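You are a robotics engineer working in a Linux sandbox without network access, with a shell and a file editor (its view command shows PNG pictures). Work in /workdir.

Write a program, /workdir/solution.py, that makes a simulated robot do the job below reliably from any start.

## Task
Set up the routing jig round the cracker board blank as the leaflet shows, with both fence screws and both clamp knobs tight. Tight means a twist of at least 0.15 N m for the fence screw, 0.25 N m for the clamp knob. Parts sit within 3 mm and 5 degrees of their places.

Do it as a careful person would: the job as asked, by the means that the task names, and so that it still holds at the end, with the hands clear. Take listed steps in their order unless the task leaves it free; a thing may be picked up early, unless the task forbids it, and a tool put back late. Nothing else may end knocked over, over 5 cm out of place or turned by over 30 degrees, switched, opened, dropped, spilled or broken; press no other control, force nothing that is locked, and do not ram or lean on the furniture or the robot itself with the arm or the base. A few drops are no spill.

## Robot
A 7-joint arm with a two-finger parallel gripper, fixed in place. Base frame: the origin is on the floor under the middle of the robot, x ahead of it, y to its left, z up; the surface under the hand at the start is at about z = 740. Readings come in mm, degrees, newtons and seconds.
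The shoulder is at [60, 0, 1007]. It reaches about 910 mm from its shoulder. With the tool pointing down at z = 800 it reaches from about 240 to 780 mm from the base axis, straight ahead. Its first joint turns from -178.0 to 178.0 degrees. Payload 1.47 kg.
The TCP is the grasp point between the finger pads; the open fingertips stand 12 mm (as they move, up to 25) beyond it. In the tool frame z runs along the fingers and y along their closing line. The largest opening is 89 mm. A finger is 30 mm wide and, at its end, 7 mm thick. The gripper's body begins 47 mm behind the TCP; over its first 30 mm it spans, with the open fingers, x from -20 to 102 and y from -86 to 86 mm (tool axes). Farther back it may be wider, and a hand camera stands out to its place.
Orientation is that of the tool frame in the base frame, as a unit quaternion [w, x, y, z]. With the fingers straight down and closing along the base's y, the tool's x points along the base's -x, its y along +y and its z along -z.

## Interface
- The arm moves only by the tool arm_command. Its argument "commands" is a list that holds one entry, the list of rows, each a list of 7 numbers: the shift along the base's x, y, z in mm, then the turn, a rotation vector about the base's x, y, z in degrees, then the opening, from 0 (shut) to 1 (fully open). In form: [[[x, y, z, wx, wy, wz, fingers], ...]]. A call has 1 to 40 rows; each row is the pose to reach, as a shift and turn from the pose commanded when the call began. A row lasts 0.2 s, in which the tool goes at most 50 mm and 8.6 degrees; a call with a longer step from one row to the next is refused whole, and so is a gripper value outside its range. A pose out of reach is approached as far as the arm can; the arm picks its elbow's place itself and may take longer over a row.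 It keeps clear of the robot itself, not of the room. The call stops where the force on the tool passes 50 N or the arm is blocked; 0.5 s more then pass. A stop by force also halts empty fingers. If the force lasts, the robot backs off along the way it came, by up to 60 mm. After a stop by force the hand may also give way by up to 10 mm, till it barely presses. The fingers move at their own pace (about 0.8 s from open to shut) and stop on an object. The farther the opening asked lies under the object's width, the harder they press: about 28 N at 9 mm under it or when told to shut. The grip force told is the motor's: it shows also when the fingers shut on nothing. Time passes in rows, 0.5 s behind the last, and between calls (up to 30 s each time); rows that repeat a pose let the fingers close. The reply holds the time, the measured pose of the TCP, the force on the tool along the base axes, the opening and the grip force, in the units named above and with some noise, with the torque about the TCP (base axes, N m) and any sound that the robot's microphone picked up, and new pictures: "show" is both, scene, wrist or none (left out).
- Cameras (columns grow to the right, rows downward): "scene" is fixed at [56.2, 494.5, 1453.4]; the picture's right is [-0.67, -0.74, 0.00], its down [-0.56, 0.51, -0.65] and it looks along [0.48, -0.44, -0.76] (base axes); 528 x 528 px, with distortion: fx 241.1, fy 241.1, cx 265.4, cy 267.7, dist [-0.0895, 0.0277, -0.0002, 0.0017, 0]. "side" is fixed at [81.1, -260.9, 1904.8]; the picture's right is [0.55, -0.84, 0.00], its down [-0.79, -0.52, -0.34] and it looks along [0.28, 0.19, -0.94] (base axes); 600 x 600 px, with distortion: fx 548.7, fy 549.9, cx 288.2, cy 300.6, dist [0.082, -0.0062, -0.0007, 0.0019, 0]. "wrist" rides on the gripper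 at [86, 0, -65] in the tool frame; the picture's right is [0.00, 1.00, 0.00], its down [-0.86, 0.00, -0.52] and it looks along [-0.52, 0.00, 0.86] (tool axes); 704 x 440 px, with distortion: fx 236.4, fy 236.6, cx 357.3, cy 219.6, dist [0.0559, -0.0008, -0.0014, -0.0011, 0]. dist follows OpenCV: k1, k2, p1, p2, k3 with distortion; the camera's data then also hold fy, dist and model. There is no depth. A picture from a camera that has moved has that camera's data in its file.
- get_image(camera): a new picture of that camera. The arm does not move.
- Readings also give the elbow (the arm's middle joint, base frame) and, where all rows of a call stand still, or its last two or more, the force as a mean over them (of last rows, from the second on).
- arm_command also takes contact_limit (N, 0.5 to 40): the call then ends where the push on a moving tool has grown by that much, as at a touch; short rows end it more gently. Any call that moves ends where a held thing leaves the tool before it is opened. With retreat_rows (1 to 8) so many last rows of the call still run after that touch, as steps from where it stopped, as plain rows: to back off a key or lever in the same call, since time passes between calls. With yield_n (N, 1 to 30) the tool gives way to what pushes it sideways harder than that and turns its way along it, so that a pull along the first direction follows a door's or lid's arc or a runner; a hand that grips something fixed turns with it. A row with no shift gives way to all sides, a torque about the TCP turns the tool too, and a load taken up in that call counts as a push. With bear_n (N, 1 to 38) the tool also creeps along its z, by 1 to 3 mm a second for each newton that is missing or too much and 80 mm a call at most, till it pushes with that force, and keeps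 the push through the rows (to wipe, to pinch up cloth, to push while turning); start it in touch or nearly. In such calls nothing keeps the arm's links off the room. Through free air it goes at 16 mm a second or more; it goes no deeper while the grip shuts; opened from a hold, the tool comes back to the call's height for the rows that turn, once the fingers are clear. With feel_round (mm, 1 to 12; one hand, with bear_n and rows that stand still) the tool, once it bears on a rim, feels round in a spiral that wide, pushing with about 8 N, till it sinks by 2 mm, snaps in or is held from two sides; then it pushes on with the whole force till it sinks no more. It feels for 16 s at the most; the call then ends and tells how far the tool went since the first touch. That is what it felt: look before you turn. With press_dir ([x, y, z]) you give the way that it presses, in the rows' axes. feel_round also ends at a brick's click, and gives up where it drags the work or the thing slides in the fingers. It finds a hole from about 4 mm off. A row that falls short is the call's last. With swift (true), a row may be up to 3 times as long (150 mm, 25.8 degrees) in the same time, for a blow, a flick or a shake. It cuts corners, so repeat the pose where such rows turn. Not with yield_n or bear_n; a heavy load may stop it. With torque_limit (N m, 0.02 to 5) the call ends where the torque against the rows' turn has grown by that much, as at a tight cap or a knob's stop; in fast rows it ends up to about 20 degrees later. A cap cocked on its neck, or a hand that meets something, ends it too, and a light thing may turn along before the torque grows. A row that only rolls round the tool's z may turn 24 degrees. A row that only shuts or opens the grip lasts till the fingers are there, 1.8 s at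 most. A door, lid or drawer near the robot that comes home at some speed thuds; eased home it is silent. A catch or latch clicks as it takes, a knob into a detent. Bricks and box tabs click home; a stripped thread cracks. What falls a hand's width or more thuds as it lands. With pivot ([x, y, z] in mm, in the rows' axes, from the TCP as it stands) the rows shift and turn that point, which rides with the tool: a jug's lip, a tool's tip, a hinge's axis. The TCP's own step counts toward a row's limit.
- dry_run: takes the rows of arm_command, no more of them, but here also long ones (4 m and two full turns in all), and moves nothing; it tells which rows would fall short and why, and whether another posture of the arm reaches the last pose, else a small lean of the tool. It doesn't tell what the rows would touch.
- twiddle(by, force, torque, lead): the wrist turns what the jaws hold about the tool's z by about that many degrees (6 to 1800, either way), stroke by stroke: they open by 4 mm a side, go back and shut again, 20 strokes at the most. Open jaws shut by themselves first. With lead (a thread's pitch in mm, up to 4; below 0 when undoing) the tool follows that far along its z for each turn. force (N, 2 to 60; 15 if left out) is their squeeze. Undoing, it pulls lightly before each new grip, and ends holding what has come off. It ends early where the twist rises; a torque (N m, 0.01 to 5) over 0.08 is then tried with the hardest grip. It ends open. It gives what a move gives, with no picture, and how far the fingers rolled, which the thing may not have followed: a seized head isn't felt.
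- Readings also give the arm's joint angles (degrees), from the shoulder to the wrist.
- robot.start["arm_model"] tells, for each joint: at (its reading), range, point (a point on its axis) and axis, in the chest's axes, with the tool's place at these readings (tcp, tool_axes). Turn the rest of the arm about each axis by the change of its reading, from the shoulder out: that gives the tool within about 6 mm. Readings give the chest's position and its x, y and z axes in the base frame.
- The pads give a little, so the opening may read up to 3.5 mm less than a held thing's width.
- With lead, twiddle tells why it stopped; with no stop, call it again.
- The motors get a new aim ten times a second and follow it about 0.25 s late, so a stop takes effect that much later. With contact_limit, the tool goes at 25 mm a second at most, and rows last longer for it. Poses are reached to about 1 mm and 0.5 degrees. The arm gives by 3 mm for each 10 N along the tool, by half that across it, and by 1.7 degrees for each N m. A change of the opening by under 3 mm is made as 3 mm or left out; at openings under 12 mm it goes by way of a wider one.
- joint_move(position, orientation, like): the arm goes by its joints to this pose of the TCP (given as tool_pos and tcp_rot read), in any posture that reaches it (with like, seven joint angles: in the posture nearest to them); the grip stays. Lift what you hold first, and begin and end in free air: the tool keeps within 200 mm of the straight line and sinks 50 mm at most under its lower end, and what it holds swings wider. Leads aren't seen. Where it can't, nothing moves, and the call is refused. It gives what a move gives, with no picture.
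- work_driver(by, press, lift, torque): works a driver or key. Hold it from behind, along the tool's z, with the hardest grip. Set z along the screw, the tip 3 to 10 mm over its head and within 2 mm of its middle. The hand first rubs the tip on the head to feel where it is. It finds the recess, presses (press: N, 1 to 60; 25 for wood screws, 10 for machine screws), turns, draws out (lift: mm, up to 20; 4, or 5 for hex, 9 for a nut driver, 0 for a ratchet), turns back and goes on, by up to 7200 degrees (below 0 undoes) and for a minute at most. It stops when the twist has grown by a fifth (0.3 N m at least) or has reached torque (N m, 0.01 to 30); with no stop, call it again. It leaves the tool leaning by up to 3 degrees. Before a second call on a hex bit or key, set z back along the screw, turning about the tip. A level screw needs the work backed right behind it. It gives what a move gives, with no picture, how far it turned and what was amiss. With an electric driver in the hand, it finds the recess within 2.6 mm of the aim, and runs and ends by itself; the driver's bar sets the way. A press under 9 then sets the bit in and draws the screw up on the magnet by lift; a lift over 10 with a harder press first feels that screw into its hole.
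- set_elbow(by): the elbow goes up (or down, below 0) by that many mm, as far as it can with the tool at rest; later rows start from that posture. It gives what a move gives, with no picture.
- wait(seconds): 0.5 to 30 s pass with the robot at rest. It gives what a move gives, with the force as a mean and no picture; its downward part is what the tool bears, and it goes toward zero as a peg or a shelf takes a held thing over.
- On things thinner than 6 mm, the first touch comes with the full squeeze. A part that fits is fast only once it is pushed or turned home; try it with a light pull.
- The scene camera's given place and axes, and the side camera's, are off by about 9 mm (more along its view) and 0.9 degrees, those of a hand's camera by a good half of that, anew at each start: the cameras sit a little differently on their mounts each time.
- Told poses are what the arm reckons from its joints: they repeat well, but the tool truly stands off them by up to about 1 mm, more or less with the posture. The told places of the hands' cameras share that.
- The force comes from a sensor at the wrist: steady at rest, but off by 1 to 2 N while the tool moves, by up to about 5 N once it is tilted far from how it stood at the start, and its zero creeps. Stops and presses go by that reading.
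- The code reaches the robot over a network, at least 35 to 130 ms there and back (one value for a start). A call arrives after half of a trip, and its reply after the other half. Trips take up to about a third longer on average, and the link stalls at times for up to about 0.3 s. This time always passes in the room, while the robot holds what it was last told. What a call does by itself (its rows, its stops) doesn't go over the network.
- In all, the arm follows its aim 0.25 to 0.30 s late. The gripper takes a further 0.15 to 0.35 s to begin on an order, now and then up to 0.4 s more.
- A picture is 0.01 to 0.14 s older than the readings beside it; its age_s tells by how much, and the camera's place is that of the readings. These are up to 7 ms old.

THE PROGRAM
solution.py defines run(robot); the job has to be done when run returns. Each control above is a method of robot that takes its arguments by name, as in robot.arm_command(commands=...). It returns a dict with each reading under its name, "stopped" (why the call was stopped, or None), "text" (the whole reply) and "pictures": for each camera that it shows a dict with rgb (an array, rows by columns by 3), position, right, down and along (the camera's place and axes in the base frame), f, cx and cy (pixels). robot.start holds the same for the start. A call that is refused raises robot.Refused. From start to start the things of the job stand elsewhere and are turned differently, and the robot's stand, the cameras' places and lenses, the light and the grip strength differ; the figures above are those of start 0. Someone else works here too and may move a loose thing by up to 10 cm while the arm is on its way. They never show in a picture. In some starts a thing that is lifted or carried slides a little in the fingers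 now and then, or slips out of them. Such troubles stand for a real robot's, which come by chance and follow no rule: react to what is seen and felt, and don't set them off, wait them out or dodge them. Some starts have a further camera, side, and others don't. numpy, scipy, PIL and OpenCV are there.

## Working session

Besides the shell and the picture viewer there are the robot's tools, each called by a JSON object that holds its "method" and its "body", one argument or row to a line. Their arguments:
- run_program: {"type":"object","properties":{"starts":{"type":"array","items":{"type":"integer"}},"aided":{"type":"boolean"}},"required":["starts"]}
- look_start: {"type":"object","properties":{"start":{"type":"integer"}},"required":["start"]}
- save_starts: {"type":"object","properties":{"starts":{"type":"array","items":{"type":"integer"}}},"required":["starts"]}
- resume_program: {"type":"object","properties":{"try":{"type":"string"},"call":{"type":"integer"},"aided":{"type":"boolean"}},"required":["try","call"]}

Start 0 reads:
clock: 0.0
tool_pos: [449.8, -288.1, 1031.0]
tcp_rot: [0.001, -0.001, 1.0, 0.0]
wrist_force: [0.1, -0.1, -0.1]
torque: [0.02, 0.02, 0.0]
width: 88.7
grasp_force: 0.1
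joint angles: [-34.0, 1.1, -2.6, 105.1, 0.1, 73.8, 143.4]
elbow: [107.1, -34.0, 1299.0]
chest position: [0.1, -0.1, 1006.9]
chest axes: [[1.0, 0.0004, 0.0], [-0.0004, 1.0, 0.0], [0.0, 0.0, 1.0]]
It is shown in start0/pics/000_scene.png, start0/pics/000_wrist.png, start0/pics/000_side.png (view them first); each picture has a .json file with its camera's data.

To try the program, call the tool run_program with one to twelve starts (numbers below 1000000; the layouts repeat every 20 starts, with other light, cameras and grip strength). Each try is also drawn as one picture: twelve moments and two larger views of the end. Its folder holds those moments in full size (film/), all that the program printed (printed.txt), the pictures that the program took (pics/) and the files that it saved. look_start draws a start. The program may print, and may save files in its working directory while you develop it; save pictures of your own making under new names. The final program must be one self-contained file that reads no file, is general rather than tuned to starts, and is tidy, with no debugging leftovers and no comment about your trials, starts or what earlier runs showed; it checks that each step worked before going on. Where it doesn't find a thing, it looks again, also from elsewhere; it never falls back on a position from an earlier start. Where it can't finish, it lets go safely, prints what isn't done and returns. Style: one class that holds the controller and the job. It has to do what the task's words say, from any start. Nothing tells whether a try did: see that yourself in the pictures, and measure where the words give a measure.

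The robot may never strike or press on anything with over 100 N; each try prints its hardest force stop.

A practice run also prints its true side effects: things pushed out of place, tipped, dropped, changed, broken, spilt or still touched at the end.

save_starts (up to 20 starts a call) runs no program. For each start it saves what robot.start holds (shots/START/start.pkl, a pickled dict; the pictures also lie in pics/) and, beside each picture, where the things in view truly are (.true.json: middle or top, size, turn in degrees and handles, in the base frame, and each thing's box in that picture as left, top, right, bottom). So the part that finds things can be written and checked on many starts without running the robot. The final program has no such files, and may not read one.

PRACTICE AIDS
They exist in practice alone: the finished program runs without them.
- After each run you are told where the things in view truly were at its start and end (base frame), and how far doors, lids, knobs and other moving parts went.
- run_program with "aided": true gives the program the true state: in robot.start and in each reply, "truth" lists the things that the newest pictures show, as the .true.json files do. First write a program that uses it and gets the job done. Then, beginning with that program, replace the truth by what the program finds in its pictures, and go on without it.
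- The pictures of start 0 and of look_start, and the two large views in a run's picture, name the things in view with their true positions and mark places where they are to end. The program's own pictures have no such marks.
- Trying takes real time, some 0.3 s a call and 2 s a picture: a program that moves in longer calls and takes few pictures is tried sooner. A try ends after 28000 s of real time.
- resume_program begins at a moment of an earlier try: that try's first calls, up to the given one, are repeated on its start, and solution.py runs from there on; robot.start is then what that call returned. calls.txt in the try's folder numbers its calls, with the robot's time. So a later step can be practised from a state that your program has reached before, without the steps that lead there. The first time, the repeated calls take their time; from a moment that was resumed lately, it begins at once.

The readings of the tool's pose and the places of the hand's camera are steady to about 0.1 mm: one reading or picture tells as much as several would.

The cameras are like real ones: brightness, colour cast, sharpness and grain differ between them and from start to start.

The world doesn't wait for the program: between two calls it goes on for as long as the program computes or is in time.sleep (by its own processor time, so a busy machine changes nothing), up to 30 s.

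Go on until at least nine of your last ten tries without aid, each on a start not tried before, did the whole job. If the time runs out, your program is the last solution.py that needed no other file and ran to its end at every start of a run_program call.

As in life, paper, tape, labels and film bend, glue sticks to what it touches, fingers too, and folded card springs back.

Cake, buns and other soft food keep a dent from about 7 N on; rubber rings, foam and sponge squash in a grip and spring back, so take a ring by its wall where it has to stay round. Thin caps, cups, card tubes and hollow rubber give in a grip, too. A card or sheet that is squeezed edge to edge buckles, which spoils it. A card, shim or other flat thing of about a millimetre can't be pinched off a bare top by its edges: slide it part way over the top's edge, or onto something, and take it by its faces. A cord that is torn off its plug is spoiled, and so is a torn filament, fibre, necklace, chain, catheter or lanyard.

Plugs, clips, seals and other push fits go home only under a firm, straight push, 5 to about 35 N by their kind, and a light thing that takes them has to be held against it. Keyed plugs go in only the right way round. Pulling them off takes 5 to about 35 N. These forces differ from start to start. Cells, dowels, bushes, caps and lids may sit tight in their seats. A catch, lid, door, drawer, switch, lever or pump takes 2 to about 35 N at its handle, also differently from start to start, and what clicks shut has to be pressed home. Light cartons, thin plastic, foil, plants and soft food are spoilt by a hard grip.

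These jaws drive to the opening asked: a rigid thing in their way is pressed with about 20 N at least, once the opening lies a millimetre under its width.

```bash
cd /workdir; ls -laR . | head -50; cat start0/pics/*.json; nproc; free -g; python3 -c "import cv2, scipy, numpy; print(cv2.__version__, scipy.__version__, numpy.__version__)"; python3 --version; pip list 2>/dev/null
```

```text
.:
total 16
drwxr-xr-x  4 agent agent 4096 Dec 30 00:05 .
drwxr-xr-x 22 root  root  4096 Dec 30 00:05 ..
drwxr-xr-x  2 agent agent 4096 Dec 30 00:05 pics
drwxr-xr-x  3 agent agent 4096 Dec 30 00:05 start0

./pics:
total 8
drwxr-xr-x 2 agent agent 4096 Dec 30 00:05 .
drwxr-xr-x 4 agent agent 4096 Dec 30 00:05 ..

./start0:
total 12
drwxr-xr-x 3 agent agent 4096 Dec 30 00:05 .
drwxr-xr-x 4 agent agent 4096 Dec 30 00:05 ..
drwxr-xr-x 2 agent agent 4096 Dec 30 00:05 pics

./start0/pics:
total 1516
drwxr-xr-x 2 agent agent   4096 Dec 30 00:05 .
drwxr-xr-x 3 agent agent   4096 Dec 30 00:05 ..
-rw-r--r-- 1 agent agent    275 Jan  1  1970 000_scene.json
-rw-r--r-- 1 agent agent 457409 Jan  1  1970 000_scene.png
-rw-r--r-- 1 agent agent    274 Jan  1  1970 000_side.json
-rw-r--r-- 1 agent agent 552633 Jan  1  1970 000_side.png
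-rw-r--r-- 1 agent agent    274 Jan  1  1970 000_wrist.json
-rw-r--r-- 1 agent agent 518587 Jan  1  1970 000_wrist.png
{"position": [56.2, 494.5, 1453.4], "right": [-0.6691, -0.7431, 0.0], "down": [-0.5639, 0.5077, -0.6514], "along": [0.4841, -0.4358, -0.7588], "f": 241.1, "cx": 265.4, "cy": 267.7, "fy": 241.1, "dist": [-0.0895, 0.0277, -0.0002, 0.0017, 0], "model": "radial", "age_s": 0.043}{"position": [81.1, -260.9, 1904.8], "right": [0.5499, -0.8352, 0.0], "down": [-0.7854, -0.5171, -0.3403], "along": [0.2842, 0.1871, -0.9403], "f": 548.7, "cx": 288.2, "cy": 300.6, "fy": 549.9, "dist": [0.082, -0.0062, -0.0007, 0.0019, 0], "model": "radial", "age_s": 0.093}{"position": [363.7, -288.3, 1095.6], "right": [-0.0007, 1.0, 0.0002], "down": [0.8554, 0.0005, 0.5179], "along": [0.5179, 0.0006, -0.8554], "f": 236.4, "cx": 357.3, "cy": 219.6, "fy": 236.6, "dist": [0.0559, -0.0008, -0.0014, -0.0011, 0], "model": "radial", "age_s": 0.023}2
               total        used        free      shared  buff/cache   available
Mem:               3           0           3           0           0           3
Swap:              0           0           0
4.12.0 1.16.1 2.3.5
Python 3.13.15
```

View /workdir/start0/pics/000_scene.png

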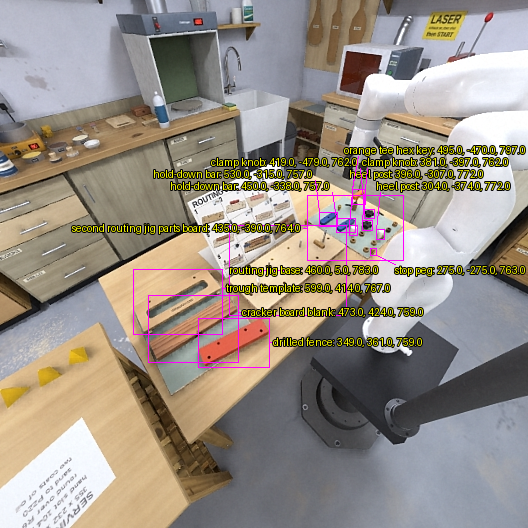

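View /workdir/start0/pics/000_wrist.png

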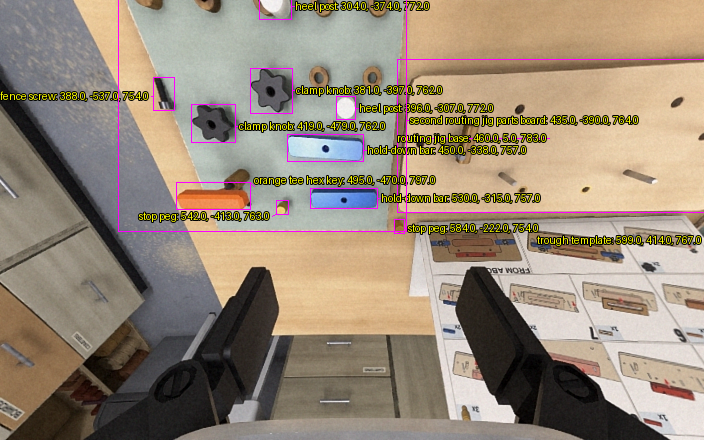

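View /workdir/start0/pics/000_side.png

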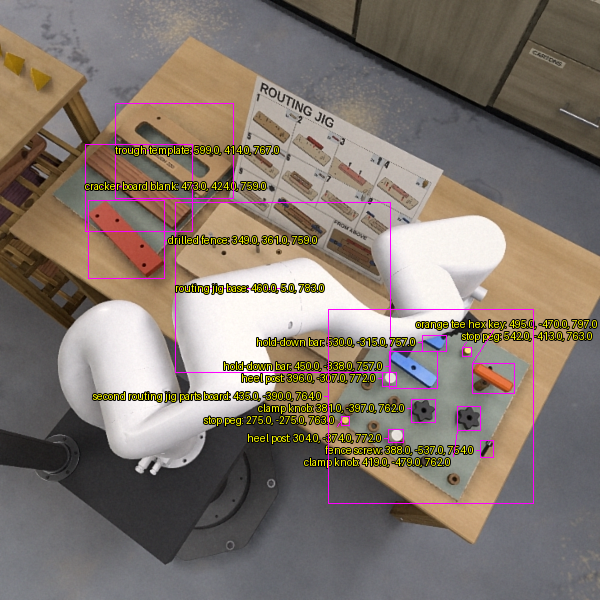

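{"method": "save_starts", "body": {
  "starts": [0,1,2,3,4,5,6,7,8,9,10,11,12,13,14,15,16,17,18,19]
}}

```text
shots/0: start.pkl, pics/000_scene.true.json, pics/000_wrist.true.json, pics/000_side.true.json
shots/1: start.pkl, pics/000_scene.true.json, pics/000_wrist.true.json, pics/000_side.true.json
shots/2: start.pkl, pics/000_scene.true.json, pics/000_wrist.true.json, pics/000_side.true.json
shots/3: start.pkl, pics/000_scene.true.json, pics/000_wrist.true.json, pics/000_side.true.json
shots/4: start.pkl, pics/000_scene.true.json, pics/000_wrist.true.json, pics/000_side.true.json
shots/5: start.pkl, pics/000_scene.true.json, pics/000_wrist.true.json, pics/000_side.true.json
shots/6: start.pkl, pics/000_scene.true.json, pics/000_wrist.true.json, pics/000_side.true.json
shots/7: start.pkl, pics/000_scene.true.json, pics/000_wrist.true.json, pics/000_side.true.json
shots/8: start.pkl, pics/000_scene.true.json, pics/000_wrist.true.json, pics/000_side.true.json
shots/9: start.pkl, pics/000_scene.true.json, pics/000_wrist.true.json, pics/000_side.true.json
shots/10: start.pkl, pics/000_scene.true.json, pics/000_wrist.true.json, pics/000_side.true.json
shots/11: start.pkl, pics/000_scene.true.json, pics/000_wrist.true.json, pics/000_side.true.json
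shots/12: start.pkl, pics/000_scene.true.json, pics/000_wrist.true.json, pics/000_side.true.json
shots/13: start.pkl, pics/000_scene.true.json, pics/000_wrist.true.json, pics/000_side.true.json
shots/14: start.pkl, pics/000_scene.true.json, pics/000_wrist.true.json, pics/000_side.true.json
shots/15: start.pkl, pics/000_scene.true.json, pics/000_wrist.true.json, pics/000_side.true.json
shots/16: start.pkl, pics/000_scene.true.json, pics/000_wrist.true.json, pics/000_side.true.json
shots/17: start.pkl, pics/000_scene.true.json, pics/000_wrist.true.json, pics/000_side.true.json
shots/18: start.pkl, pics/000_scene.true.json, pics/000_wrist.true.json, pics/000_side.true.json
shots/19: start.pkl, pics/000_scene.true.json, pics/000_wrist.true.json, pics/000_side.true.json
```

```bash
cd /workdir; ls -la shots/0 shots/0/pics; for c in scene wrist side; do python3 -c "
import json
d=json.load(open('shots/0/pics/000_$c.true.json'))
print(type(d))
for t in (d if isinstance(d,list) else d.items()): print(t)
"; echo; done; python3 -c "
import pickle
d=pickle.load(open('shots/0/start.pkl','rb'))
for k,v in d.items():
    if k=='pictures':
        for c,p in v.items(): print(c,{a:(b if a!='rgb' else b.shape) for a,b in p.items()})
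    else: print(k,repr(v))
"
```

```text
shots/0:
total 2796
drwxr-xr-x  3 agent agent    4096 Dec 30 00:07 .
drwxr-xr-x 22 agent agent    4096 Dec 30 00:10 ..
drwxr-xr-x  2 agent agent    4096 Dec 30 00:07 pics
-rw-r--r--  1 agent agent 2849012 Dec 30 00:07 start.pkl

shots/0/pics:
total 1528
drwxr-xr-x 2 agent agent   4096 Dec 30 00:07 .
drwxr-xr-x 3 agent agent   4096 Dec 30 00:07 ..
-rw-r--r-- 1 agent agent    275 Jan  1  1970 000_scene.json
-rw-r--r-- 1 agent agent 452889 Jan  1  1970 000_scene.png
-rw-r--r-- 1 agent agent   2714 Jan  1  1970 000_scene.true.json
-rw-r--r-- 1 agent agent    274 Jan  1  1970 000_side.json
-rw-r--r-- 1 agent agent 551421 Jan  1  1970 000_side.png
-rw-r--r-- 1 agent agent   2770 Jan  1  1970 000_side.true.json
-rw-r--r-- 1 agent agent    274 Jan  1  1970 000_wrist.json
-rw-r--r-- 1 agent agent 524060 Jan  1  1970 000_wrist.png
-rw-r--r-- 1 agent agent   2708 Jan  1  1970 000_wrist.true.json
<class 'dict'>
('time_s', 0.0)
('things', [{'name': 'routing jig base', 'centre': [460.0, 5.0, 783.0], 'size': [464.0, 190.0, 86.0], 'yaw': -90.0, 'tilt': 0, 'foot_top_z': [740.0, 826.0], 'box': [229, 225, 346, 315]}, {'name': 'drilled fence', 'centre': [349.0, 361.0, 759.0], 'size': [210.0, 52.0, 20.0], 'yaw': -103.0, 'tilt': 0, 'foot_top_z': [749.0, 769.0], 'box': [198, 318, 269, 367]}, {'name': 'stop peg', 'centre': [584.0, -222.0, 754.0], 'size': [16.0, 16.0, 28.0], 'yaw': 113.0, 'tilt': 0, 'foot_top_z': [740.0, 768.0]}, {'name': 'stop peg', 'centre': [275.0, -275.0, 763.0], 'size': [16.0, 16.0, 28.0], 'yaw': -126.0, 'tilt': 0, 'foot_top_z': [749.0, 777.0], 'box': [370, 248, 376, 255]}, {'name': 'stop peg', 'centre': [542.0, -413.0, 763.0], 'size': [16.0, 16.0, 28.0], 'yaw': -47.0, 'tilt': 0, 'foot_top_z': [749.0, 777.0]}, {'name': 'cracker board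 blank', 'centre': [473.0, 424.0, 759.0], 'size': [280.0, 64.0, 20.0], 'yaw': -95.0, 'tilt': 0, 'foot_top_z': [749.0, 769.0], 'box': [148, 295, 238, 362]}, {'name': 'trough template', 'centre': [599.0, 414.0, 767.0], 'size': [280.0, 113.0, 12.0], 'yaw': -95.0, 'tilt': 0, 'foot_top_z': [761.0, 773.0], 'box': [133, 269, 222, 334]}, {'name': 'heel post', 'centre': [304.0, -374.0, 772.0], 'size': [22.0, 21.0, 45.0], 'yaw': -99.0, 'tilt': 0, 'foot_top_z': [749.0, 794.0], 'box': [376, 229, 384, 239]}, {'name': 'hold-down bar', 'centre': [450.0, -338.0, 757.0], 'size': [104.0, 28.0, 16.0], 'yaw': 86.0, 'tilt': 0, 'foot_top_z': [749.0, 765.0], 'box': [336, 218, 355, 232]}, {'name': 'heel post', 'centre': [396.0, -307.0, 772.0], 'size': [22.0, 21.0, 45.0], 'yaw': 55.0, 'tilt': 0, 'foot_top_z': [749.0, 794.0], 'box': [349, 225, 357, 235]}, {'name': 'hold-down bar', 'centre': [530.0, -315.0, 757.0], 'size': [104.0, 28.0, 16.0], 'yaw': -90.0, 'tilt': 0, 'foot_top_z': [749.0, 765.0], 'box': [319, 212, 337, 226]}, {'name': 'fence screw', 'centre': [388.0, -537.0, 754.0], 'size': [13.0, 13.0, 34.0], 'yaw': -117.0, 'tilt': 83, 'foot_top_z': [744.0, 764.0]}, {'name': 'clamp knob', 'centre': [381.0, -397.0, 762.0], 'size': [45.0, 39.0, 26.0], 'yaw': 13.0, 'tilt': 0, 'foot_top_z': [749.0, 775.0], 'box': [362, 220, 372, 230]}, {'name': 'clamp knob', 'centre': [419.0, -479.0, 762.0], 'size': [45.0, 39.0, 26.0], 'yaw': 23.0, 'tilt': 0, 'foot_top_z': [749.0, 775.0], 'box': [364, 209, 374, 218]}, {'name': 'orange tee hex key', 'centre': [495.0, -470.0, 797.0], 'size': [76.0, 20.0, 96.0], 'yaw': -90.0, 'tilt': 0, 'foot_top_z': [749.0, 845.0], 'box': [352, 189, 365, 204]}, {'name': 'second routing jig parts board', 'centre': [435.0, -390.0, 764.0], 'size': [300.0, 330.0, 49.0], 'yaw': -90.0, 'tilt':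 0, 'foot_top_z': [740.0, 789.0], 'box': [307, 195, 403, 260]}])

<class 'dict'>
('time_s', 0.0)
('things', [{'name': 'routing jig base', 'centre': [460.0, 5.0, 783.0], 'size': [464.0, 190.0, 86.0], 'yaw': -90.0, 'tilt': 0, 'foot_top_z': [740.0, 826.0], 'box': [397, 59, 739, 212]}, {'name': 'drilled fence', 'centre': [349.0, 361.0, 759.0], 'size': [210.0, 52.0, 20.0], 'yaw': -103.0, 'tilt': 0, 'foot_top_z': [749.0, 769.0]}, {'name': 'stop peg', 'centre': [584.0, -222.0, 754.0], 'size': [16.0, 16.0, 28.0], 'yaw': 113.0, 'tilt': 0, 'foot_top_z': [740.0, 768.0], 'box': [394, 219, 404, 233]}, {'name': 'stop peg', 'centre': [275.0, -275.0, 763.0], 'size': [16.0, 16.0, 28.0], 'yaw': -126.0, 'tilt': 0, 'foot_top_z': [749.0, 777.0]}, {'name': 'stop peg', 'centre': [542.0, -413.0, 763.0], 'size': [16.0, 16.0, 28.0], 'yaw': -47.0, 'tilt': 0, 'foot_top_z': [749.0, 777.0], 'box': [276, 200, 288, 214]}, {'name': 'cracker board blank', 'centre': [473.0, 424.0, 759.0], 'size': [280.0, 64.0, 20.0], 'yaw': -95.0, 'tilt': 0, 'foot_top_z': [749.0, 769.0]}, {'name': 'trough template', 'centre': [599.0, 414.0, 767.0], 'size': [280.0, 113.0, 12.0], 'yaw': -95.0, 'tilt': 0, 'foot_top_z': [761.0, 773.0], 'box': [707, 220, 733, 263]}, {'name': 'heel post', 'centre': [304.0, -374.0, 772.0], 'size': [22.0, 21.0, 45.0], 'yaw': -99.0, 'tilt': 0, 'foot_top_z': [749.0, 794.0], 'box': [259, -5, 291, 19]}, {'name': 'hold-down bar', 'centre': [450.0, -338.0, 757.0], 'size': [104.0, 28.0, 16.0], 'yaw': 86.0, 'tilt': 0, 'foot_top_z': [749.0, 765.0], 'box': [287, 134, 363, 161]}, {'name': 'heel post', 'centre': [396.0, -307.0, 772.0], 'size': [22.0, 21.0, 45.0], 'yaw': 55.0, 'tilt': 0, 'foot_top_z': [749.0, 794.0], 'box': [336, 96, 355, 119]}, {'name': 'hold-down bar', 'centre': [530.0, -315.0, 757.0], 'size':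 [104.0, 28.0, 16.0], 'yaw': -90.0, 'tilt': 0, 'foot_top_z': [749.0, 765.0], 'box': [310, 188, 377, 208]}, {'name': 'fence screw', 'centre': [388.0, -537.0, 754.0], 'size': [13.0, 13.0, 34.0], 'yaw': -117.0, 'tilt': 83, 'foot_top_z': [744.0, 764.0], 'box': [153, 77, 174, 110]}, {'name': 'clamp knob', 'centre': [381.0, -397.0, 762.0], 'size': [45.0, 39.0, 26.0], 'yaw': 13.0, 'tilt': 0, 'foot_top_z': [749.0, 775.0], 'box': [250, 68, 292, 113]}, {'name': 'clamp knob', 'centre': [419.0, -479.0, 762.0], 'size': [45.0, 39.0, 26.0], 'yaw': 23.0, 'tilt': 0, 'foot_top_z': [749.0, 775.0], 'box': [191, 104, 235, 142]}, {'name': 'orange tee hex key', 'centre': [495.0, -470.0, 797.0], 'size': [76.0, 20.0, 96.0], 'yaw': -90.0, 'tilt': 0, 'foot_top_z': [749.0, 845.0], 'box': [176, 182, 250, 209]}, {'name': 'second routing jig parts board', 'centre': [435.0, -390.0, 764.0], 'size': [300.0, 330.0, 49.0], 'yaw': -90.0, 'tilt': 0, 'foot_top_z': [740.0, 789.0], 'box': [118, -14, 406, 231]}])

<class 'dict'>
('time_s', 0.0)
('things', [{'name': 'routing jig base', 'centre': [460.0, 5.0, 783.0], 'size': [464.0, 190.0, 86.0], 'yaw': -90.0, 'tilt': 0, 'foot_top_z': [740.0, 826.0], 'box': [175, 202, 390, 372]}, {'name': 'drilled fence', 'centre': [349.0, 361.0, 759.0], 'size': [210.0, 52.0, 20.0], 'yaw': -103.0, 'tilt': 0, 'foot_top_z': [749.0, 769.0], 'box': [88, 200, 164, 278]}, {'name': 'stop peg', 'centre': [584.0, -222.0, 754.0], 'size': [16.0, 16.0, 28.0], 'yaw': 113.0, 'tilt': 0, 'foot_top_z': [740.0, 768.0]}, {'name': 'stop peg', 'centre': [275.0, -275.0, 763.0], 'size': [16.0, 16.0, 28.0], 'yaw': -126.0, 'tilt': 0, 'foot_top_z': [749.0, 777.0], 'box': [341, 416, 349, 425]}, {'name': 'stop peg', 'centre': [542.0, -413.0, 763.0], 'size': [16.0, 16.0, 28.0], 'yaw': -47.0, 'tilt': 0, 'foot_top_z':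 [749.0, 777.0], 'box': [462, 347, 471, 356]}, {'name': 'cracker board blank', 'centre': [473.0, 424.0, 759.0], 'size': [280.0, 64.0, 20.0], 'yaw': -95.0, 'tilt': 0, 'foot_top_z': [749.0, 769.0], 'box': [85, 144, 192, 231]}, {'name': 'trough template', 'centre': [599.0, 414.0, 767.0], 'size': [280.0, 113.0, 12.0], 'yaw': -95.0, 'tilt': 0, 'foot_top_z': [761.0, 773.0], 'box': [115, 103, 233, 198]}, {'name': 'heel post', 'centre': [304.0, -374.0, 772.0], 'size': [22.0, 21.0, 45.0], 'yaw': -99.0, 'tilt': 0, 'foot_top_z': [749.0, 794.0], 'box': [388, 429, 403, 442]}, {'name': 'hold-down bar', 'centre': [450.0, -338.0, 757.0], 'size': [104.0, 28.0, 16.0], 'yaw': 86.0, 'tilt': 0, 'foot_top_z': [749.0, 765.0], 'box': [389, 351, 437, 388]}, {'name': 'heel post', 'centre': [396.0, -307.0, 772.0], 'size': [22.0, 21.0, 45.0], 'yaw': 55.0, 'tilt': 0, 'foot_top_z': [749.0, 794.0], 'box': [382, 372, 396, 386]}, {'name': 'hold-down bar', 'centre': [530.0, -315.0, 757.0], 'size': [104.0, 28.0, 16.0], 'yaw': -90.0, 'tilt': 0, 'foot_top_z': [749.0, 765.0], 'box': [422, 335, 446, 351]}, {'name': 'fence screw', 'centre': [388.0, -537.0, 754.0], 'size': [13.0, 13.0, 34.0], 'yaw': -117.0, 'tilt': 83, 'foot_top_z': [744.0, 764.0], 'box': [480, 440, 493, 457]}, {'name': 'clamp knob', 'centre': [381.0, -397.0, 762.0], 'size': [45.0, 39.0, 26.0], 'yaw': 13.0, 'tilt': 0, 'foot_top_z': [749.0, 775.0], 'box': [411, 399, 435, 422]}, {'name': 'clamp knob', 'centre': [419.0, -479.0, 762.0], 'size': [45.0, 39.0, 26.0], 'yaw': 23.0, 'tilt': 0, 'foot_top_z': [749.0, 775.0], 'box': [457, 406, 480, 430]}, {'name': 'orange tee hex key', 'centre': [495.0, -470.0, 797.0], 'size': [76.0, 20.0, 96.0], 'yaw': -90.0, 'tilt': 0, 'foot_top_z': [749.0, 845.0], 'box': [472, 363, 514, 393]}, {'name': 'second routing jig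 parts board', 'centre': [435.0, -390.0, 764.0], 'size': [300.0, 330.0, 49.0], 'yaw': -90.0, 'tilt': 0, 'foot_top_z': [740.0, 789.0], 'box': [328, 309, 533, 503]}])

stopped None
text 'clock: 0.0\ntool_pos: [449.8, -288.1, 1031.0]\ntcp_rot: [0.001, -0.001, 1.0, 0.0]\nwrist_force: [0.1, -0.1, -0.1]\ntorque: [0.02, 0.02, 0.0]\nwidth: 88.7\ngrasp_force: 0.1\njoint angles: [-34.0, 1.1, -2.6, 105.1, 0.1, 73.8, 143.4]\nelbow: [107.1, -34.0, 1299.0]\nchest position: [0.1, -0.1, 1006.9]\nchest axes: [[1.0, 0.0004, 0.0], [-0.0004, 1.0, 0.0], [0.0, 0.0, 1.0]]'
clock 0.0
tool_pos [449.8, -288.1, 1031.0]
tcp_rot [0.001, -0.001, 1.0, 0.0]
wrist_force [0.1, -0.1, -0.1]
torque [0.02, 0.02, 0.0]
width 88.7
grasp_force 0.1
joint angles [-34.0, 1.1, -2.6, 105.1, 0.1, 73.8, 143.4]
elbow [107.1, -34.0, 1299.0]
chest position [0.1, -0.1, 1006.9]
chest axes [[1.0, 0.0004, 0.0], [-0.0004, 1.0, 0.0], [0.0, 0.0, 1.0]]
scene {'position': array([  56.2,  494.5, 1453.4]), 'right': array([-0.6691, -0.7431,  0.    ]), 'down': array([-0.5639,  0.5077, -0.6514]), 'along': array([ 0.4841, -0.4358, -0.7588]), 'f': 241.1, 'cx': 265.4, 'cy': 267.7, 'fy': 241.1, 'dist': array([-0.0895,  0.0277, -0.0002,  0.0017,  0.    ]), 'model': 'radial', 'age_s': 0.043, 'rgb': (528, 528, 3)}
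wrist {'position': array([ 363.7, -288.3, 1095.6]), 'right': array([-7.e-04,  1.e+00,  2.e-04]), 'down': array([8.554e-01, 5.000e-04, 5.179e-01]), 'along': array([ 5.179e-01,  6.000e-04, -8.554e-01]), 'f': 236.4, 'cx': 357.3, 'cy': 219.6, 'fy': 236.6, 'dist': array([ 0.0559, -0.0008, -0.0014, -0.0011,  0.    ]), 'model': 'radial', 'age_s': 0.023, 'rgb': (440, 704, 3)}
side {'position': array([  81.1, -260.9, 1904.8]), 'right': array([ 0.5499, -0.8352,  0.    ]), 'down': array([-0.7854, -0.5171, -0.3403]), 'along': array([ 0.2842,  0.1871, -0.9403]), 'f': 548.7, 'cx': 288.2, 'cy': 300.6, 'fy': 549.9, 'dist': array([ 0.082 , -0.0062, -0.0007,  0.0019,  0.    ]), 'model': 'radial', 'age_s': 0.093, 'rgb': (600, 600, 3)}
arm_model {'at': [-33.98, 1.1, -2.59, 105.09, 0.12, 73.8, 143.36], 'range': [[-175.0, 175.0], [-116.0, 118.0], [-175.0, 175.0], [-3.0, 181.0], [-175.0, 175.0], [-95.0, 178.0], [-175.0, 175.0]], 'point': [[60.0, 0.0, 0.0], [60.0, 0.0, 0.0], [64.7, -3.1, 292.9], [106.8, -34.4, 291.9], [388.3, -243.2, 270.9], [388.3, -243.2, 270.9], [449.4, -288.5, 173.9]], 'axis': [[0.0, 0.0, 1.0], [0.5589, 0.8293, 0.0], [0.0159, -0.0107, 0.9998], [0.5957, 0.8032, -0.0009], [0.7712, -0.5723, -0.2788], [0.5962, 0.8028, 0.0012], [0.0009, 0.0008, -1.0]], 'slides': [False, False, False, False, False, False, False], 'tcp': [449.6, -288.4, 24.1], 'tool_axes': [[-1.0, -0.0007, -0.0009], [-0.0007, 1.0, 0.0008], [0.0009, 0.0008, -1.0]]}
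```

```bash
cd /workdir; python3 -c "
import json,pickle
for s in range(20):
    d=json.load(open(f'shots/{s}/pics/000_scene.true.json'))
    st=pickle.load(open(f'shots/{s}/start.pkl','rb'))
    print('==',s,st['tool_pos'],st['tcp_rot'],st['chest position'],list(st['pictures']), st['pictures']['scene']['position'], st['pictures']['scene']['f'], st['pictures']['wrist']['f'], st['pictures']['wrist']['rgb'].shape)
    for t in d['things']: print('   ',t['name'],t['centre'],t['size'],t['yaw'],t['tilt'],t['foot_top_z'], {k:v for k,v in t.items() if k not in ('name','centre','size','yaw','tilt','foot_top_z','box')} or '')
" > all_truth.txt; head -150 all_truth.txt
```

```text
== 0 [449.8, -288.1, 1031.0] [0.001, -0.001, 1.0, 0.0] [0.1, -0.1, 1006.9] ['scene', 'wrist', 'side'] [  56.2  494.5 1453.4] 241.1 236.4 (440, 704, 3)
    routing jig base [460.0, 5.0, 783.0] [464.0, 190.0, 86.0] -90.0 0 [740.0, 826.0] 
    drilled fence [349.0, 361.0, 759.0] [210.0, 52.0, 20.0] -103.0 0 [749.0, 769.0] 
    stop peg [584.0, -222.0, 754.0] [16.0, 16.0, 28.0] 113.0 0 [740.0, 768.0] 
    stop peg [275.0, -275.0, 763.0] [16.0, 16.0, 28.0] -126.0 0 [749.0, 777.0] 
    stop peg [542.0, -413.0, 763.0] [16.0, 16.0, 28.0] -47.0 0 [749.0, 777.0] 
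    cracker board blank [473.0, 424.0, 759.0] [280.0, 64.0, 20.0] -95.0 0 [749.0, 769.0] 
    trough template [599.0, 414.0, 767.0] [280.0, 113.0, 12.0] -95.0 0 [761.0, 773.0] 
    heel post [304.0, -374.0, 772.0] [22.0, 21.0, 45.0] -99.0 0 [749.0, 794.0] 
    hold-down bar [450.0, -338.0, 757.0] [104.0, 28.0, 16.0] 86.0 0 [749.0, 765.0] 
    heel post [396.0, -307.0, 772.0] [22.0, 21.0, 45.0] 55.0 0 [749.0, 794.0] 
    hold-down bar [530.0, -315.0, 757.0] [104.0, 28.0, 16.0] -90.0 0 [749.0, 765.0] 
    fence screw [388.0, -537.0, 754.0] [13.0, 13.0, 34.0] -117.0 83 [744.0, 764.0] 
    clamp knob [381.0, -397.0, 762.0] [45.0, 39.0, 26.0] 13.0 0 [749.0, 775.0] 
    clamp knob [419.0, -479.0, 762.0] [45.0, 39.0, 26.0] 23.0 0 [749.0, 775.0] 
    orange tee hex key [495.0, -470.0, 797.0] [76.0, 20.0, 96.0] -90.0 0 [749.0, 845.0] 
    second routing jig parts board [435.0, -390.0, 764.0] [300.0, 330.0, 49.0] -90.0 0 [740.0, 789.0] 
== 1 [423.0, -316.7, 1041.2] [0.0, -0.001, 1.0, 0.0] [0.1, 0.1, 1007.1] ['scene', 'wrist', 'side'] [  57.  -643.6 1454.6] 221.3 236.4 (440, 704, 3)
    routing jig base [460.0, 5.0, 783.0] [464.0, 190.0, 86.0] -90.0 0 [740.0, 826.0] 
    drilled fence [318.0, 440.0, 759.0] [210.0, 52.0, 20.0] 99.0 0 [749.0, 769.0] 
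    stop peg [298.0, -358.0, 763.0] [16.0, 16.0, 28.0] 121.0 0 [749.0, 777.0] 
    stop peg [468.0, -396.0, 763.0] [16.0, 16.0, 28.0] 165.0 0 [749.0, 777.0] 
    stop peg [329.0, -423.0, 763.0] [16.0, 16.0, 28.0] -87.0 0 [749.0, 777.0] 
    cracker board blank [417.0, 414.0, 759.0] [280.0, 64.0, 20.0] -88.0 0 [749.0, 769.0] 
    trough template [543.0, 419.0, 767.0] [280.0, 113.0, 12.0] -88.0 0 [761.0, 773.0] 
    heel post [301.0, -227.0, 763.0] [22.0, 21.0, 45.0] -55.0 0 [740.0, 785.0] 
    hold-down bar [455.0, -315.0, 757.0] [104.0, 28.0, 16.0] -90.0 0 [749.0, 765.0] 
    heel post [339.0, -349.0, 772.0] [22.0, 21.0, 45.0] 58.0 0 [749.0, 794.0] 
    hold-down bar [530.0, -315.0, 757.0] [104.0, 28.0, 16.0] -90.0 0 [749.0, 765.0] 
    fence screw [410.0, -494.0, 754.0] [13.0, 13.0, 34.0] -137.0 83 [744.0, 764.0] 
    fence screw [422.0, -523.0, 754.0] [13.0, 13.0, 34.0] -56.0 83 [744.0, 764.0] 
    clamp knob [375.0, -415.0, 762.0] [45.0, 39.0, 26.0] -90.0 0 [749.0, 775.0] 
    clamp knob [593.0, -379.0, 762.0] [45.0, 39.0, 26.0] 33.0 0 [749.0, 775.0] 
    orange tee hex key [495.0, -470.0, 797.0] [76.0, 20.0, 96.0] -90.0 0 [749.0, 845.0] 
== 2 [430.2, 313.1, 1036.7] [0.0, 0.0, 1.0, 0.0] [-0.1, 0.0, 1006.9] ['scene', 'wrist', 'side'] [ 402.9 -640.  1295.8] 233.4 236.4 (440, 704, 3)
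    routing jig base [463.0, 329.0, 783.0] [464.0, 190.0, 86.0] -45.0 0 [740.0, 826.0] 
    drilled fence [64.0, 501.0, 759.0] [210.0, 52.0, 20.0] -42.0 0 [749.0, 769.0] 
    stop peg [493.0, 75.0, 754.0] [16.0, 16.0, 28.0] 28.0 0 [740.0, 768.0] 
    stop peg [806.0, 105.0, 763.0] [16.0, 16.0, 28.0] -135.0 0 [749.0, 777.0] 
    stop peg [651.0, -86.0, 763.0] [16.0, 16.0, 28.0] 23.0 0 [749.0, 777.0] 
    cracker board blank [130.0, 574.0, 759.0] [280.0, 64.0, 20.0] -42.0 0 [749.0, 769.0] 
    trough template [215.0, 667.0, 767.0] [280.0, 113.0, 12.0] -42.0 0 [761.0, 773.0] 
    heel post [651.0, 67.0, 772.0] [22.0, 21.0, 45.0] 172.0 0 [749.0, 794.0] 
    hold-down bar [686.0, 99.0, 757.0] [104.0, 28.0, 16.0] -45.0 0 [749.0, 765.0] 
    heel post [602.0, 103.0, 772.0] [22.0, 21.0, 45.0] -50.0 0 [749.0, 794.0] 
    hold-down bar [739.0, 152.0, 757.0] [104.0, 28.0, 16.0] -45.0 0 [749.0, 765.0] 
    fence screw [679.0, -134.0, 754.0] [13.0, 13.0, 34.0] -104.0 83 [744.0, 764.0] 
    fence screw [745.0, -163.0, 751.0] [13.0, 13.0, 34.0] -82.0 110 [739.0, 764.0] 
    clamp knob [546.0, -45.0, 756.0] [45.0, 39.0, 26.0] 145.0 55 [725.0, 787.0] 
    clamp knob [774.0, -6.0, 762.0] [45.0, 39.0, 26.0] -159.0 0 [749.0, 775.0] 
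    leaflet [641.0, 496.0, 873.0] [420.0, 193.0, 265.0] -42.0 0 [740.0, 1005.0] 
== 3 [226.1, 377.3, 1027.0] [0.0, 0.0, 1.0, 0.0] [0.0, 0.1, 1007.1] ['scene', 'wrist', 'side'] [ 400.7  646.1 1450.9] 225.7 236.4 (440, 704, 3)
    routing jig base [463.0, 329.0, 783.0] [464.0, 190.0, 86.0] -45.0 0 [740.0, 826.0] 
    drilled fence [76.0, 551.0, 759.0] [210.0, 52.0, 20.0] -48.0 0 [749.0, 769.0] 
    stop peg [461.0, 89.0, 754.0] [16.0, 16.0, 28.0] -8.0 0 [740.0, 768.0] 
    stop peg [750.0, 50.0, 763.0] [16.0, 16.0, 28.0] 76.0 0 [749.0, 777.0] 
    stop peg [612.0, -62.0, 763.0] [16.0, 16.0, 28.0] -108.0 0 [749.0, 777.0] 
    cracker board blank [149.0, 616.0, 759.0] [280.0, 64.0, 20.0] -48.0 0 [749.0, 769.0] 
    trough template [243.0, 701.0, 767.0] [280.0, 113.0, 12.0] -48.0 0 [761.0, 773.0] 
    heel post [599.0, 17.0, 760.0] [22.0, 21.0, 45.0] -84.0 90 [747.0, 773.0] 
    hold-down bar [695.0, 102.0, 757.0] [104.0, 28.0, 16.0] -46.0 0 [749.0, 765.0] 
    heel post [607.0, 95.0, 772.0] [22.0, 21.0, 45.0] 176.0 0 [749.0, 794.0] 
    hold-down bar [749.0, 154.0, 757.0] [104.0, 28.0, 16.0] -46.0 0 [749.0, 765.0] 
    fence screw [685.0, -79.0, 754.0] [13.0, 13.0, 34.0] -134.0 83 [744.0, 764.0] 
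    fence screw [758.0, -125.0, 754.0] [13.0, 13.0, 34.0] -36.0 83 [744.0, 764.0] 
    clamp knob [707.0, -26.0, 762.0] [45.0, 39.0, 26.0] -46.0 0 [749.0, 775.0] 
    clamp knob [788.0, -81.0, 762.0] [45.0, 39.0, 26.0] 160.0 0 [749.0, 775.0] 
    first routing jig parts board [167.0, 632.0, 750.0] [300.0, 330.0, 21.0] -48.0 0 [740.0, 761.0] 
== 4 [146.0, 386.4, 1111.8] [0.0, 0.0, 1.0, 0.0] [0.1, 0.1, 1006.9] ['scene', 'wrist', 'side'] [  55.4  649.2 1451.5] 221.9 236.4 (440, 704, 3)
    routing jig base [392.0, 400.0, 783.0] [464.0, 190.0, 86.0] -45.0 0 [740.0, 826.0] 
    drilled fence [6.0, 537.0, 759.0] [210.0, 52.0, 20.0] -24.0 0 [749.0, 769.0] 
    stop peg [431.0, 177.0, 754.0] [16.0, 16.0, 28.0] -176.0 0 [740.0, 768.0] 
    stop peg [589.0, 17.0, 763.0] [16.0, 16.0, 28.0] 114.0 0 [749.0, 777.0] 
    stop peg [679.0, 107.0, 763.0] [16.0, 16.0, 28.0] 37.0 0 [749.0, 777.0] 
    cracker board blank [61.0, 659.0, 759.0] [280.0, 64.0, 20.0] 140.0 0 [749.0, 769.0] 
    trough template [168.0, 734.0, 767.0] [280.0, 113.0, 12.0] -45.0 0 [761.0, 773.0] 
    heel post [464.0, 150.0, 751.0] [22.0, 21.0, 45.0] -62.0 90 [736.0, 766.0] 
    hold-down bar [621.0, 162.0, 757.0] [104.0, 28.0, 16.0] -43.0 0 [749.0, 765.0] 
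    heel post [602.0, 125.0, 772.0] [22.0, 21.0, 45.0] -10.0 0 [749.0, 794.0] 
    hold-down bar [702.0, 193.0, 757.0] [104.0, 28.0, 16.0] 164.0 0 [749.0, 765.0] 
    fence screw [659.0, -100.0, 754.0] [13.0, 13.0, 34.0] 15.0 83 [745.0, 764.0] 
    fence screw [760.0, 27.0, 754.0] [13.0, 13.0, 34.0] 41.0 83 [744.0, 764.0] 
    clamp knob [620.0, 55.0, 762.0] [45.0, 39.0, 26.0] 155.0 0 [749.0, 775.0] 
    clamp knob [698.0, 48.0, 762.0] [45.0, 39.0, 26.0] 47.0 0 [749.0, 775.0] 
== 5 [454.5, -280.6, 1016.1] [0.001, -0.001, 1.0, 0.0] [0.1, 0.1, 1006.8] ['scene', 'wrist', 'side'] [  58.7  493.9 1297.5] 222.5 236.4 (440, 704, 3)
    routing jig base [510.0, -95.0, 783.0] [464.0, 190.0, 86.0] -90.0 0 [740.0, 826.0] 
    drilled fence [324.0, 88.0, 755.0] [210.0, 52.0, 20.0] 101.0 3 [740.0, 770.0] 
    stop peg [322.0, -430.0, 763.0] [16.0, 16.0, 28.0] -169.0 0 [749.0, 777.0] 
    stop peg [361.0, -250.0, 754.0] [16.0, 16.0, 28.0] 93.0 0 [740.0, 768.0] 
    stop peg [335.0, -310.0, 754.0] [16.0, 16.0, 28.0] -130.0 0 [740.0, 768.0] 
    cracker board blank [437.0, 333.0, 759.0] [280.0, 64.0, 20.0] -90.0 0 [749.0, 769.0] 
    trough template [563.0, 333.0, 767.0] [280.0, 113.0, 12.0] -90.0 0 [761.0, 773.0] 
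    heel post [453.0, -431.0, 772.0] [22.0, 21.0, 45.0] 171.0 0 [749.0, 794.0] 
    hold-down bar [505.0, -424.0, 757.0] [104.0, 28.0, 16.0] -88.0 0 [749.0, 765.0] 
    heel post [417.0, -452.0, 772.0] [22.0, 21.0, 45.0] -88.0 0 [749.0, 794.0] 
    hold-down bar [602.0, -406.0, 757.0] [104.0, 28.0, 16.0] 12.0 0 [749.0, 765.0] 
    fence screw [592.0, -544.0, 754.0] [13.0, 13.0, 34.0] -30.0 83 [744.0, 764.0] 
    fence screw [356.0, -624.0, 766.0] [13.0, 13.0, 34.0] -88.0 0 [749.0, 783.0] 
    clamp knob [403.0, -505.0, 762.0] [45.0, 39.0, 26.0] -6.0 0 [749.0, 775.0] 
    clamp knob [403.0, -596.0, 762.0] [45.0, 39.0, 26.0] 21.0 0 [749.0, 775.0] 
    second routing jig parts board [487.0, -500.0, 764.0] [300.0, 330.0, 49.0] -88.0 0 [740.0, 789.0] 
== 6 [345.5, 169.1, 1008.7] [0.0, 0.001, 1.0, 0.001] [-0.1, 0.1, 1007.1] ['scene', 'wrist', 'side'] [ 399.  -642.1 1293.2] 203.7 236.4 (440, 704, 3)
    routing jig base [460.0, 5.0, 783.0] [464.0, 190.0, 86.0] -90.0 0 [740.0, 826.0] 
    drilled fence [334.0, 377.0, 759.0] [210.0, 52.0, 20.0] -87.0 0 [749.0, 769.0] 
    stop peg [445.0, -409.0, 763.0] [16.0, 16.0, 28.0] 138.0 0 [749.0, 777.0] 
    stop peg [277.0, -379.0, 763.0] [16.0, 16.0, 28.0] 7.0 0 [749.0, 777.0] 
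    stop peg [553.0, -410.0, 763.0] [16.0, 16.0, 28.0] -139.0 0 [749.0, 777.0] 
    cracker board blank [465.0, 422.0, 759.0] [280.0, 64.0, 20.0] -89.0 0 [749.0, 769.0] 
    trough template [591.0, 426.0, 767.0] [280.0, 113.0, 12.0] -89.0 0 [761.0, 773.0] 
    heel post [300.0, -212.0, 763.0] [22.0, 21.0, 45.0] 110.0 0 [740.0, 785.0] 
    hold-down bar [455.0, -315.0, 757.0] [104.0, 28.0, 16.0] -90.0 0 [749.0, 765.0] 
    heel post [340.0, -292.0, 772.0] [22.0, 21.0, 45.0] -161.0 0 [749.0, 794.0] 
    hold-down bar [548.0, -298.0, 757.0] [104.0, 28.0, 16.0] 12.0 0 [749.0, 765.0] 
    fence screw [431.0, -485.0, 754.0] [13.0, 13.0, 34.0] -64.0 83 [744.0, 764.0] 
    fence screw [464.0, -503.0, 754.0] [13.0, 13.0, 34.0] -94.0 83 [744.0, 764.0] 
    clamp knob [357.0, -400.0, 762.0] [45.0, 39.0, 26.0] 80.0 0 [749.0, 775.0] 
    clamp knob [311.0, -555.0, 756.0] [45.0, 39.0, 26.0] -58.0 55 [725.0, 787.0] 
    first routing jig parts board [489.0, 423.0, 750.0] [300.0, 330.0, 21.0] -89.0 0 [740.0, 761.0] 
== 7 [410.3, 99.0, 1112.2] [-0.001, -0.001, 1.0, 0.0] [0.1, 0.2, 1006.9] ['scene', 'wrist', 'side'] [ 406.3 -643.8 1453.9] 217.9 236.4 (440, 704, 3)
    routing jig base [510.0, -45.0, 783.0] [464.0, 190.0, 86.0] -90.0 0 [740.0, 826.0] 
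    drilled fence [388.0, 364.0, 759.0] [210.0, 52.0, 20.0] -86.0 0 [749.0, 769.0] 
    stop peg [357.0, -471.0, 763.0] [16.0, 16.0, 28.0] -64.0 0 [749.0, 777.0] 
    stop peg [516.0, -465.0, 763.0] [16.0, 16.0, 28.0] 123.0 0 [749.0, 777.0] 
    stop peg [348.0, -217.0, 754.0] [16.0, 16.0, 28.0] -100.0 0 [740.0, 768.0] 
    cracker board blank [486.0, 370.0, 759.0] [280.0, 64.0, 20.0] -86.0 0 [749.0, 769.0] 
    trough template [612.0, 379.0, 767.0] [280.0, 113.0, 12.0] -86.0 0 [761.0, 773.0] 
    heel post [415.0, -365.0, 772.0] [22.0, 21.0, 45.0] 129.0 0 [749.0, 794.0] 
    hold-down bar [521.0, -367.0, 757.0] [104.0, 28.0, 16.0] -90.0 0 [749.0, 765.0] 
    heel post [465.0, -408.0, 772.0] [22.0, 21.0, 45.0] 115.0 0 [749.0, 794.0] 
    hold-down bar [596.0, -367.0, 757.0] [104.0, 28.0, 16.0] -90.0 0 [749.0, 765.0] 
    fence screw [452.0, -548.0, 754.0] [13.0, 13.0, 34.0] -94.0 83 [744.0, 764.0] 
    fence screw [462.0, -578.0, 754.0] [13.0, 13.0, 34.0] 66.0 83 [744.0, 764.0] 
    clamp knob [344.0, -345.0, 762.0] [45.0, 39.0, 26.0] 69.0 0 [749.0, 775.0] 
    clamp knob [503.0, -527.0, 762.0] [45.0, 39.0, 26.0] 114.0 0 [749.0, 775.0] 
== 8 [437.8, -304.5, 1057.6] [0.0, 0.0, 1.0, 0.001] [0.1, -0.1, 1007.1] ['scene', 'wrist', 'side'] [  56.7 -643.8 1454.1] 245.0 236.4 (440, 704, 3)
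    routing jig base [510.0, -95.0, 783.0] [464.0, 190.0, 86.0] -90.0 0 [740.0, 826.0] 
    drilled fence [374.0, 317.0, 759.0] [210.0, 52.0, 20.0] -93.0 0 [749.0, 769.0] 
    stop peg [328.0, -271.0, 754.0] [16.0, 16.0, 28.0] 119.0 0 [740.0, 768.0] 
    stop peg [341.0, -402.0, 763.0] [16.0, 16.0, 28.0] -61.0 0 [749.0, 777.0] 
    stop peg [321.0, -518.0, 763.0] [16.0, 16.0, 28.0] -111.0 0 [749.0, 777.0] 
    cracker board blank [472.0, 312.0, 759.0] [280.0, 64.0, 20.0] -93.0 0 [749.0, 769.0] 
    trough template [599.0, 306.0, 767.0] [280.0, 113.0, 12.0] -93.0 0 [761.0, 773.0] 
    heel post [394.0, -394.0, 772.0] [22.0, 21.0, 45.0] 114.0 0 [749.0, 794.0] 
    hold-down bar [505.0, -415.0, 757.0] [104.0, 28.0, 16.0] -90.0 0 [749.0, 765.0] 
    heel post [389.0, -317.0, 763.0] [22.0, 21.0, 45.0] -88.0 0 [740.0, 785.0] 
    hold-down bar [582.0, -451.0, 757.0] [104.0, 28.0, 16.0] -88.0 0 [749.0, 765.0] 
    fence screw [604.0, -564.0, 754.0] [13.0, 13.0, 34.0] 7.0 83 [744.0, 764.0] 
    fence screw [329.0, -605.0, 754.0] [13.0, 13.0, 34.0] -130.0 82 [745.0, 763.0] 
    clamp knob [459.0, -521.0, 762.0] [45.0, 39.0, 26.0] -82.0 0 [749.0, 775.0] 
    clamp knob [497.0, -624.0, 762.0] [45.0, 39.0, 26.0] 8.0 0 [749.0, 775.0] 
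```

```bash
cd /workdir; python3 -c "
import cv2,numpy as np
for c,n in (('scene',5),('wrist',4)):
    ims=[cv2.imread(f'shots/{s}/pics/000_{c}.png') for s in range(20)]
    if c=='scene': ims=[cv2.resize(i,(400,400),interpolation=cv2.INTER_AREA) for i in ims]
    else: ims=[cv2.resize(i,(500,312),interpolation=cv2.INTER_AREA) for i in ims]
    cv2.imwrite(f'pics/all_{c}.png',np.vstack([np.hstack(ims[i:i+n]) for i in range(0,20,n)]))
"
```

```text
(no output)
```

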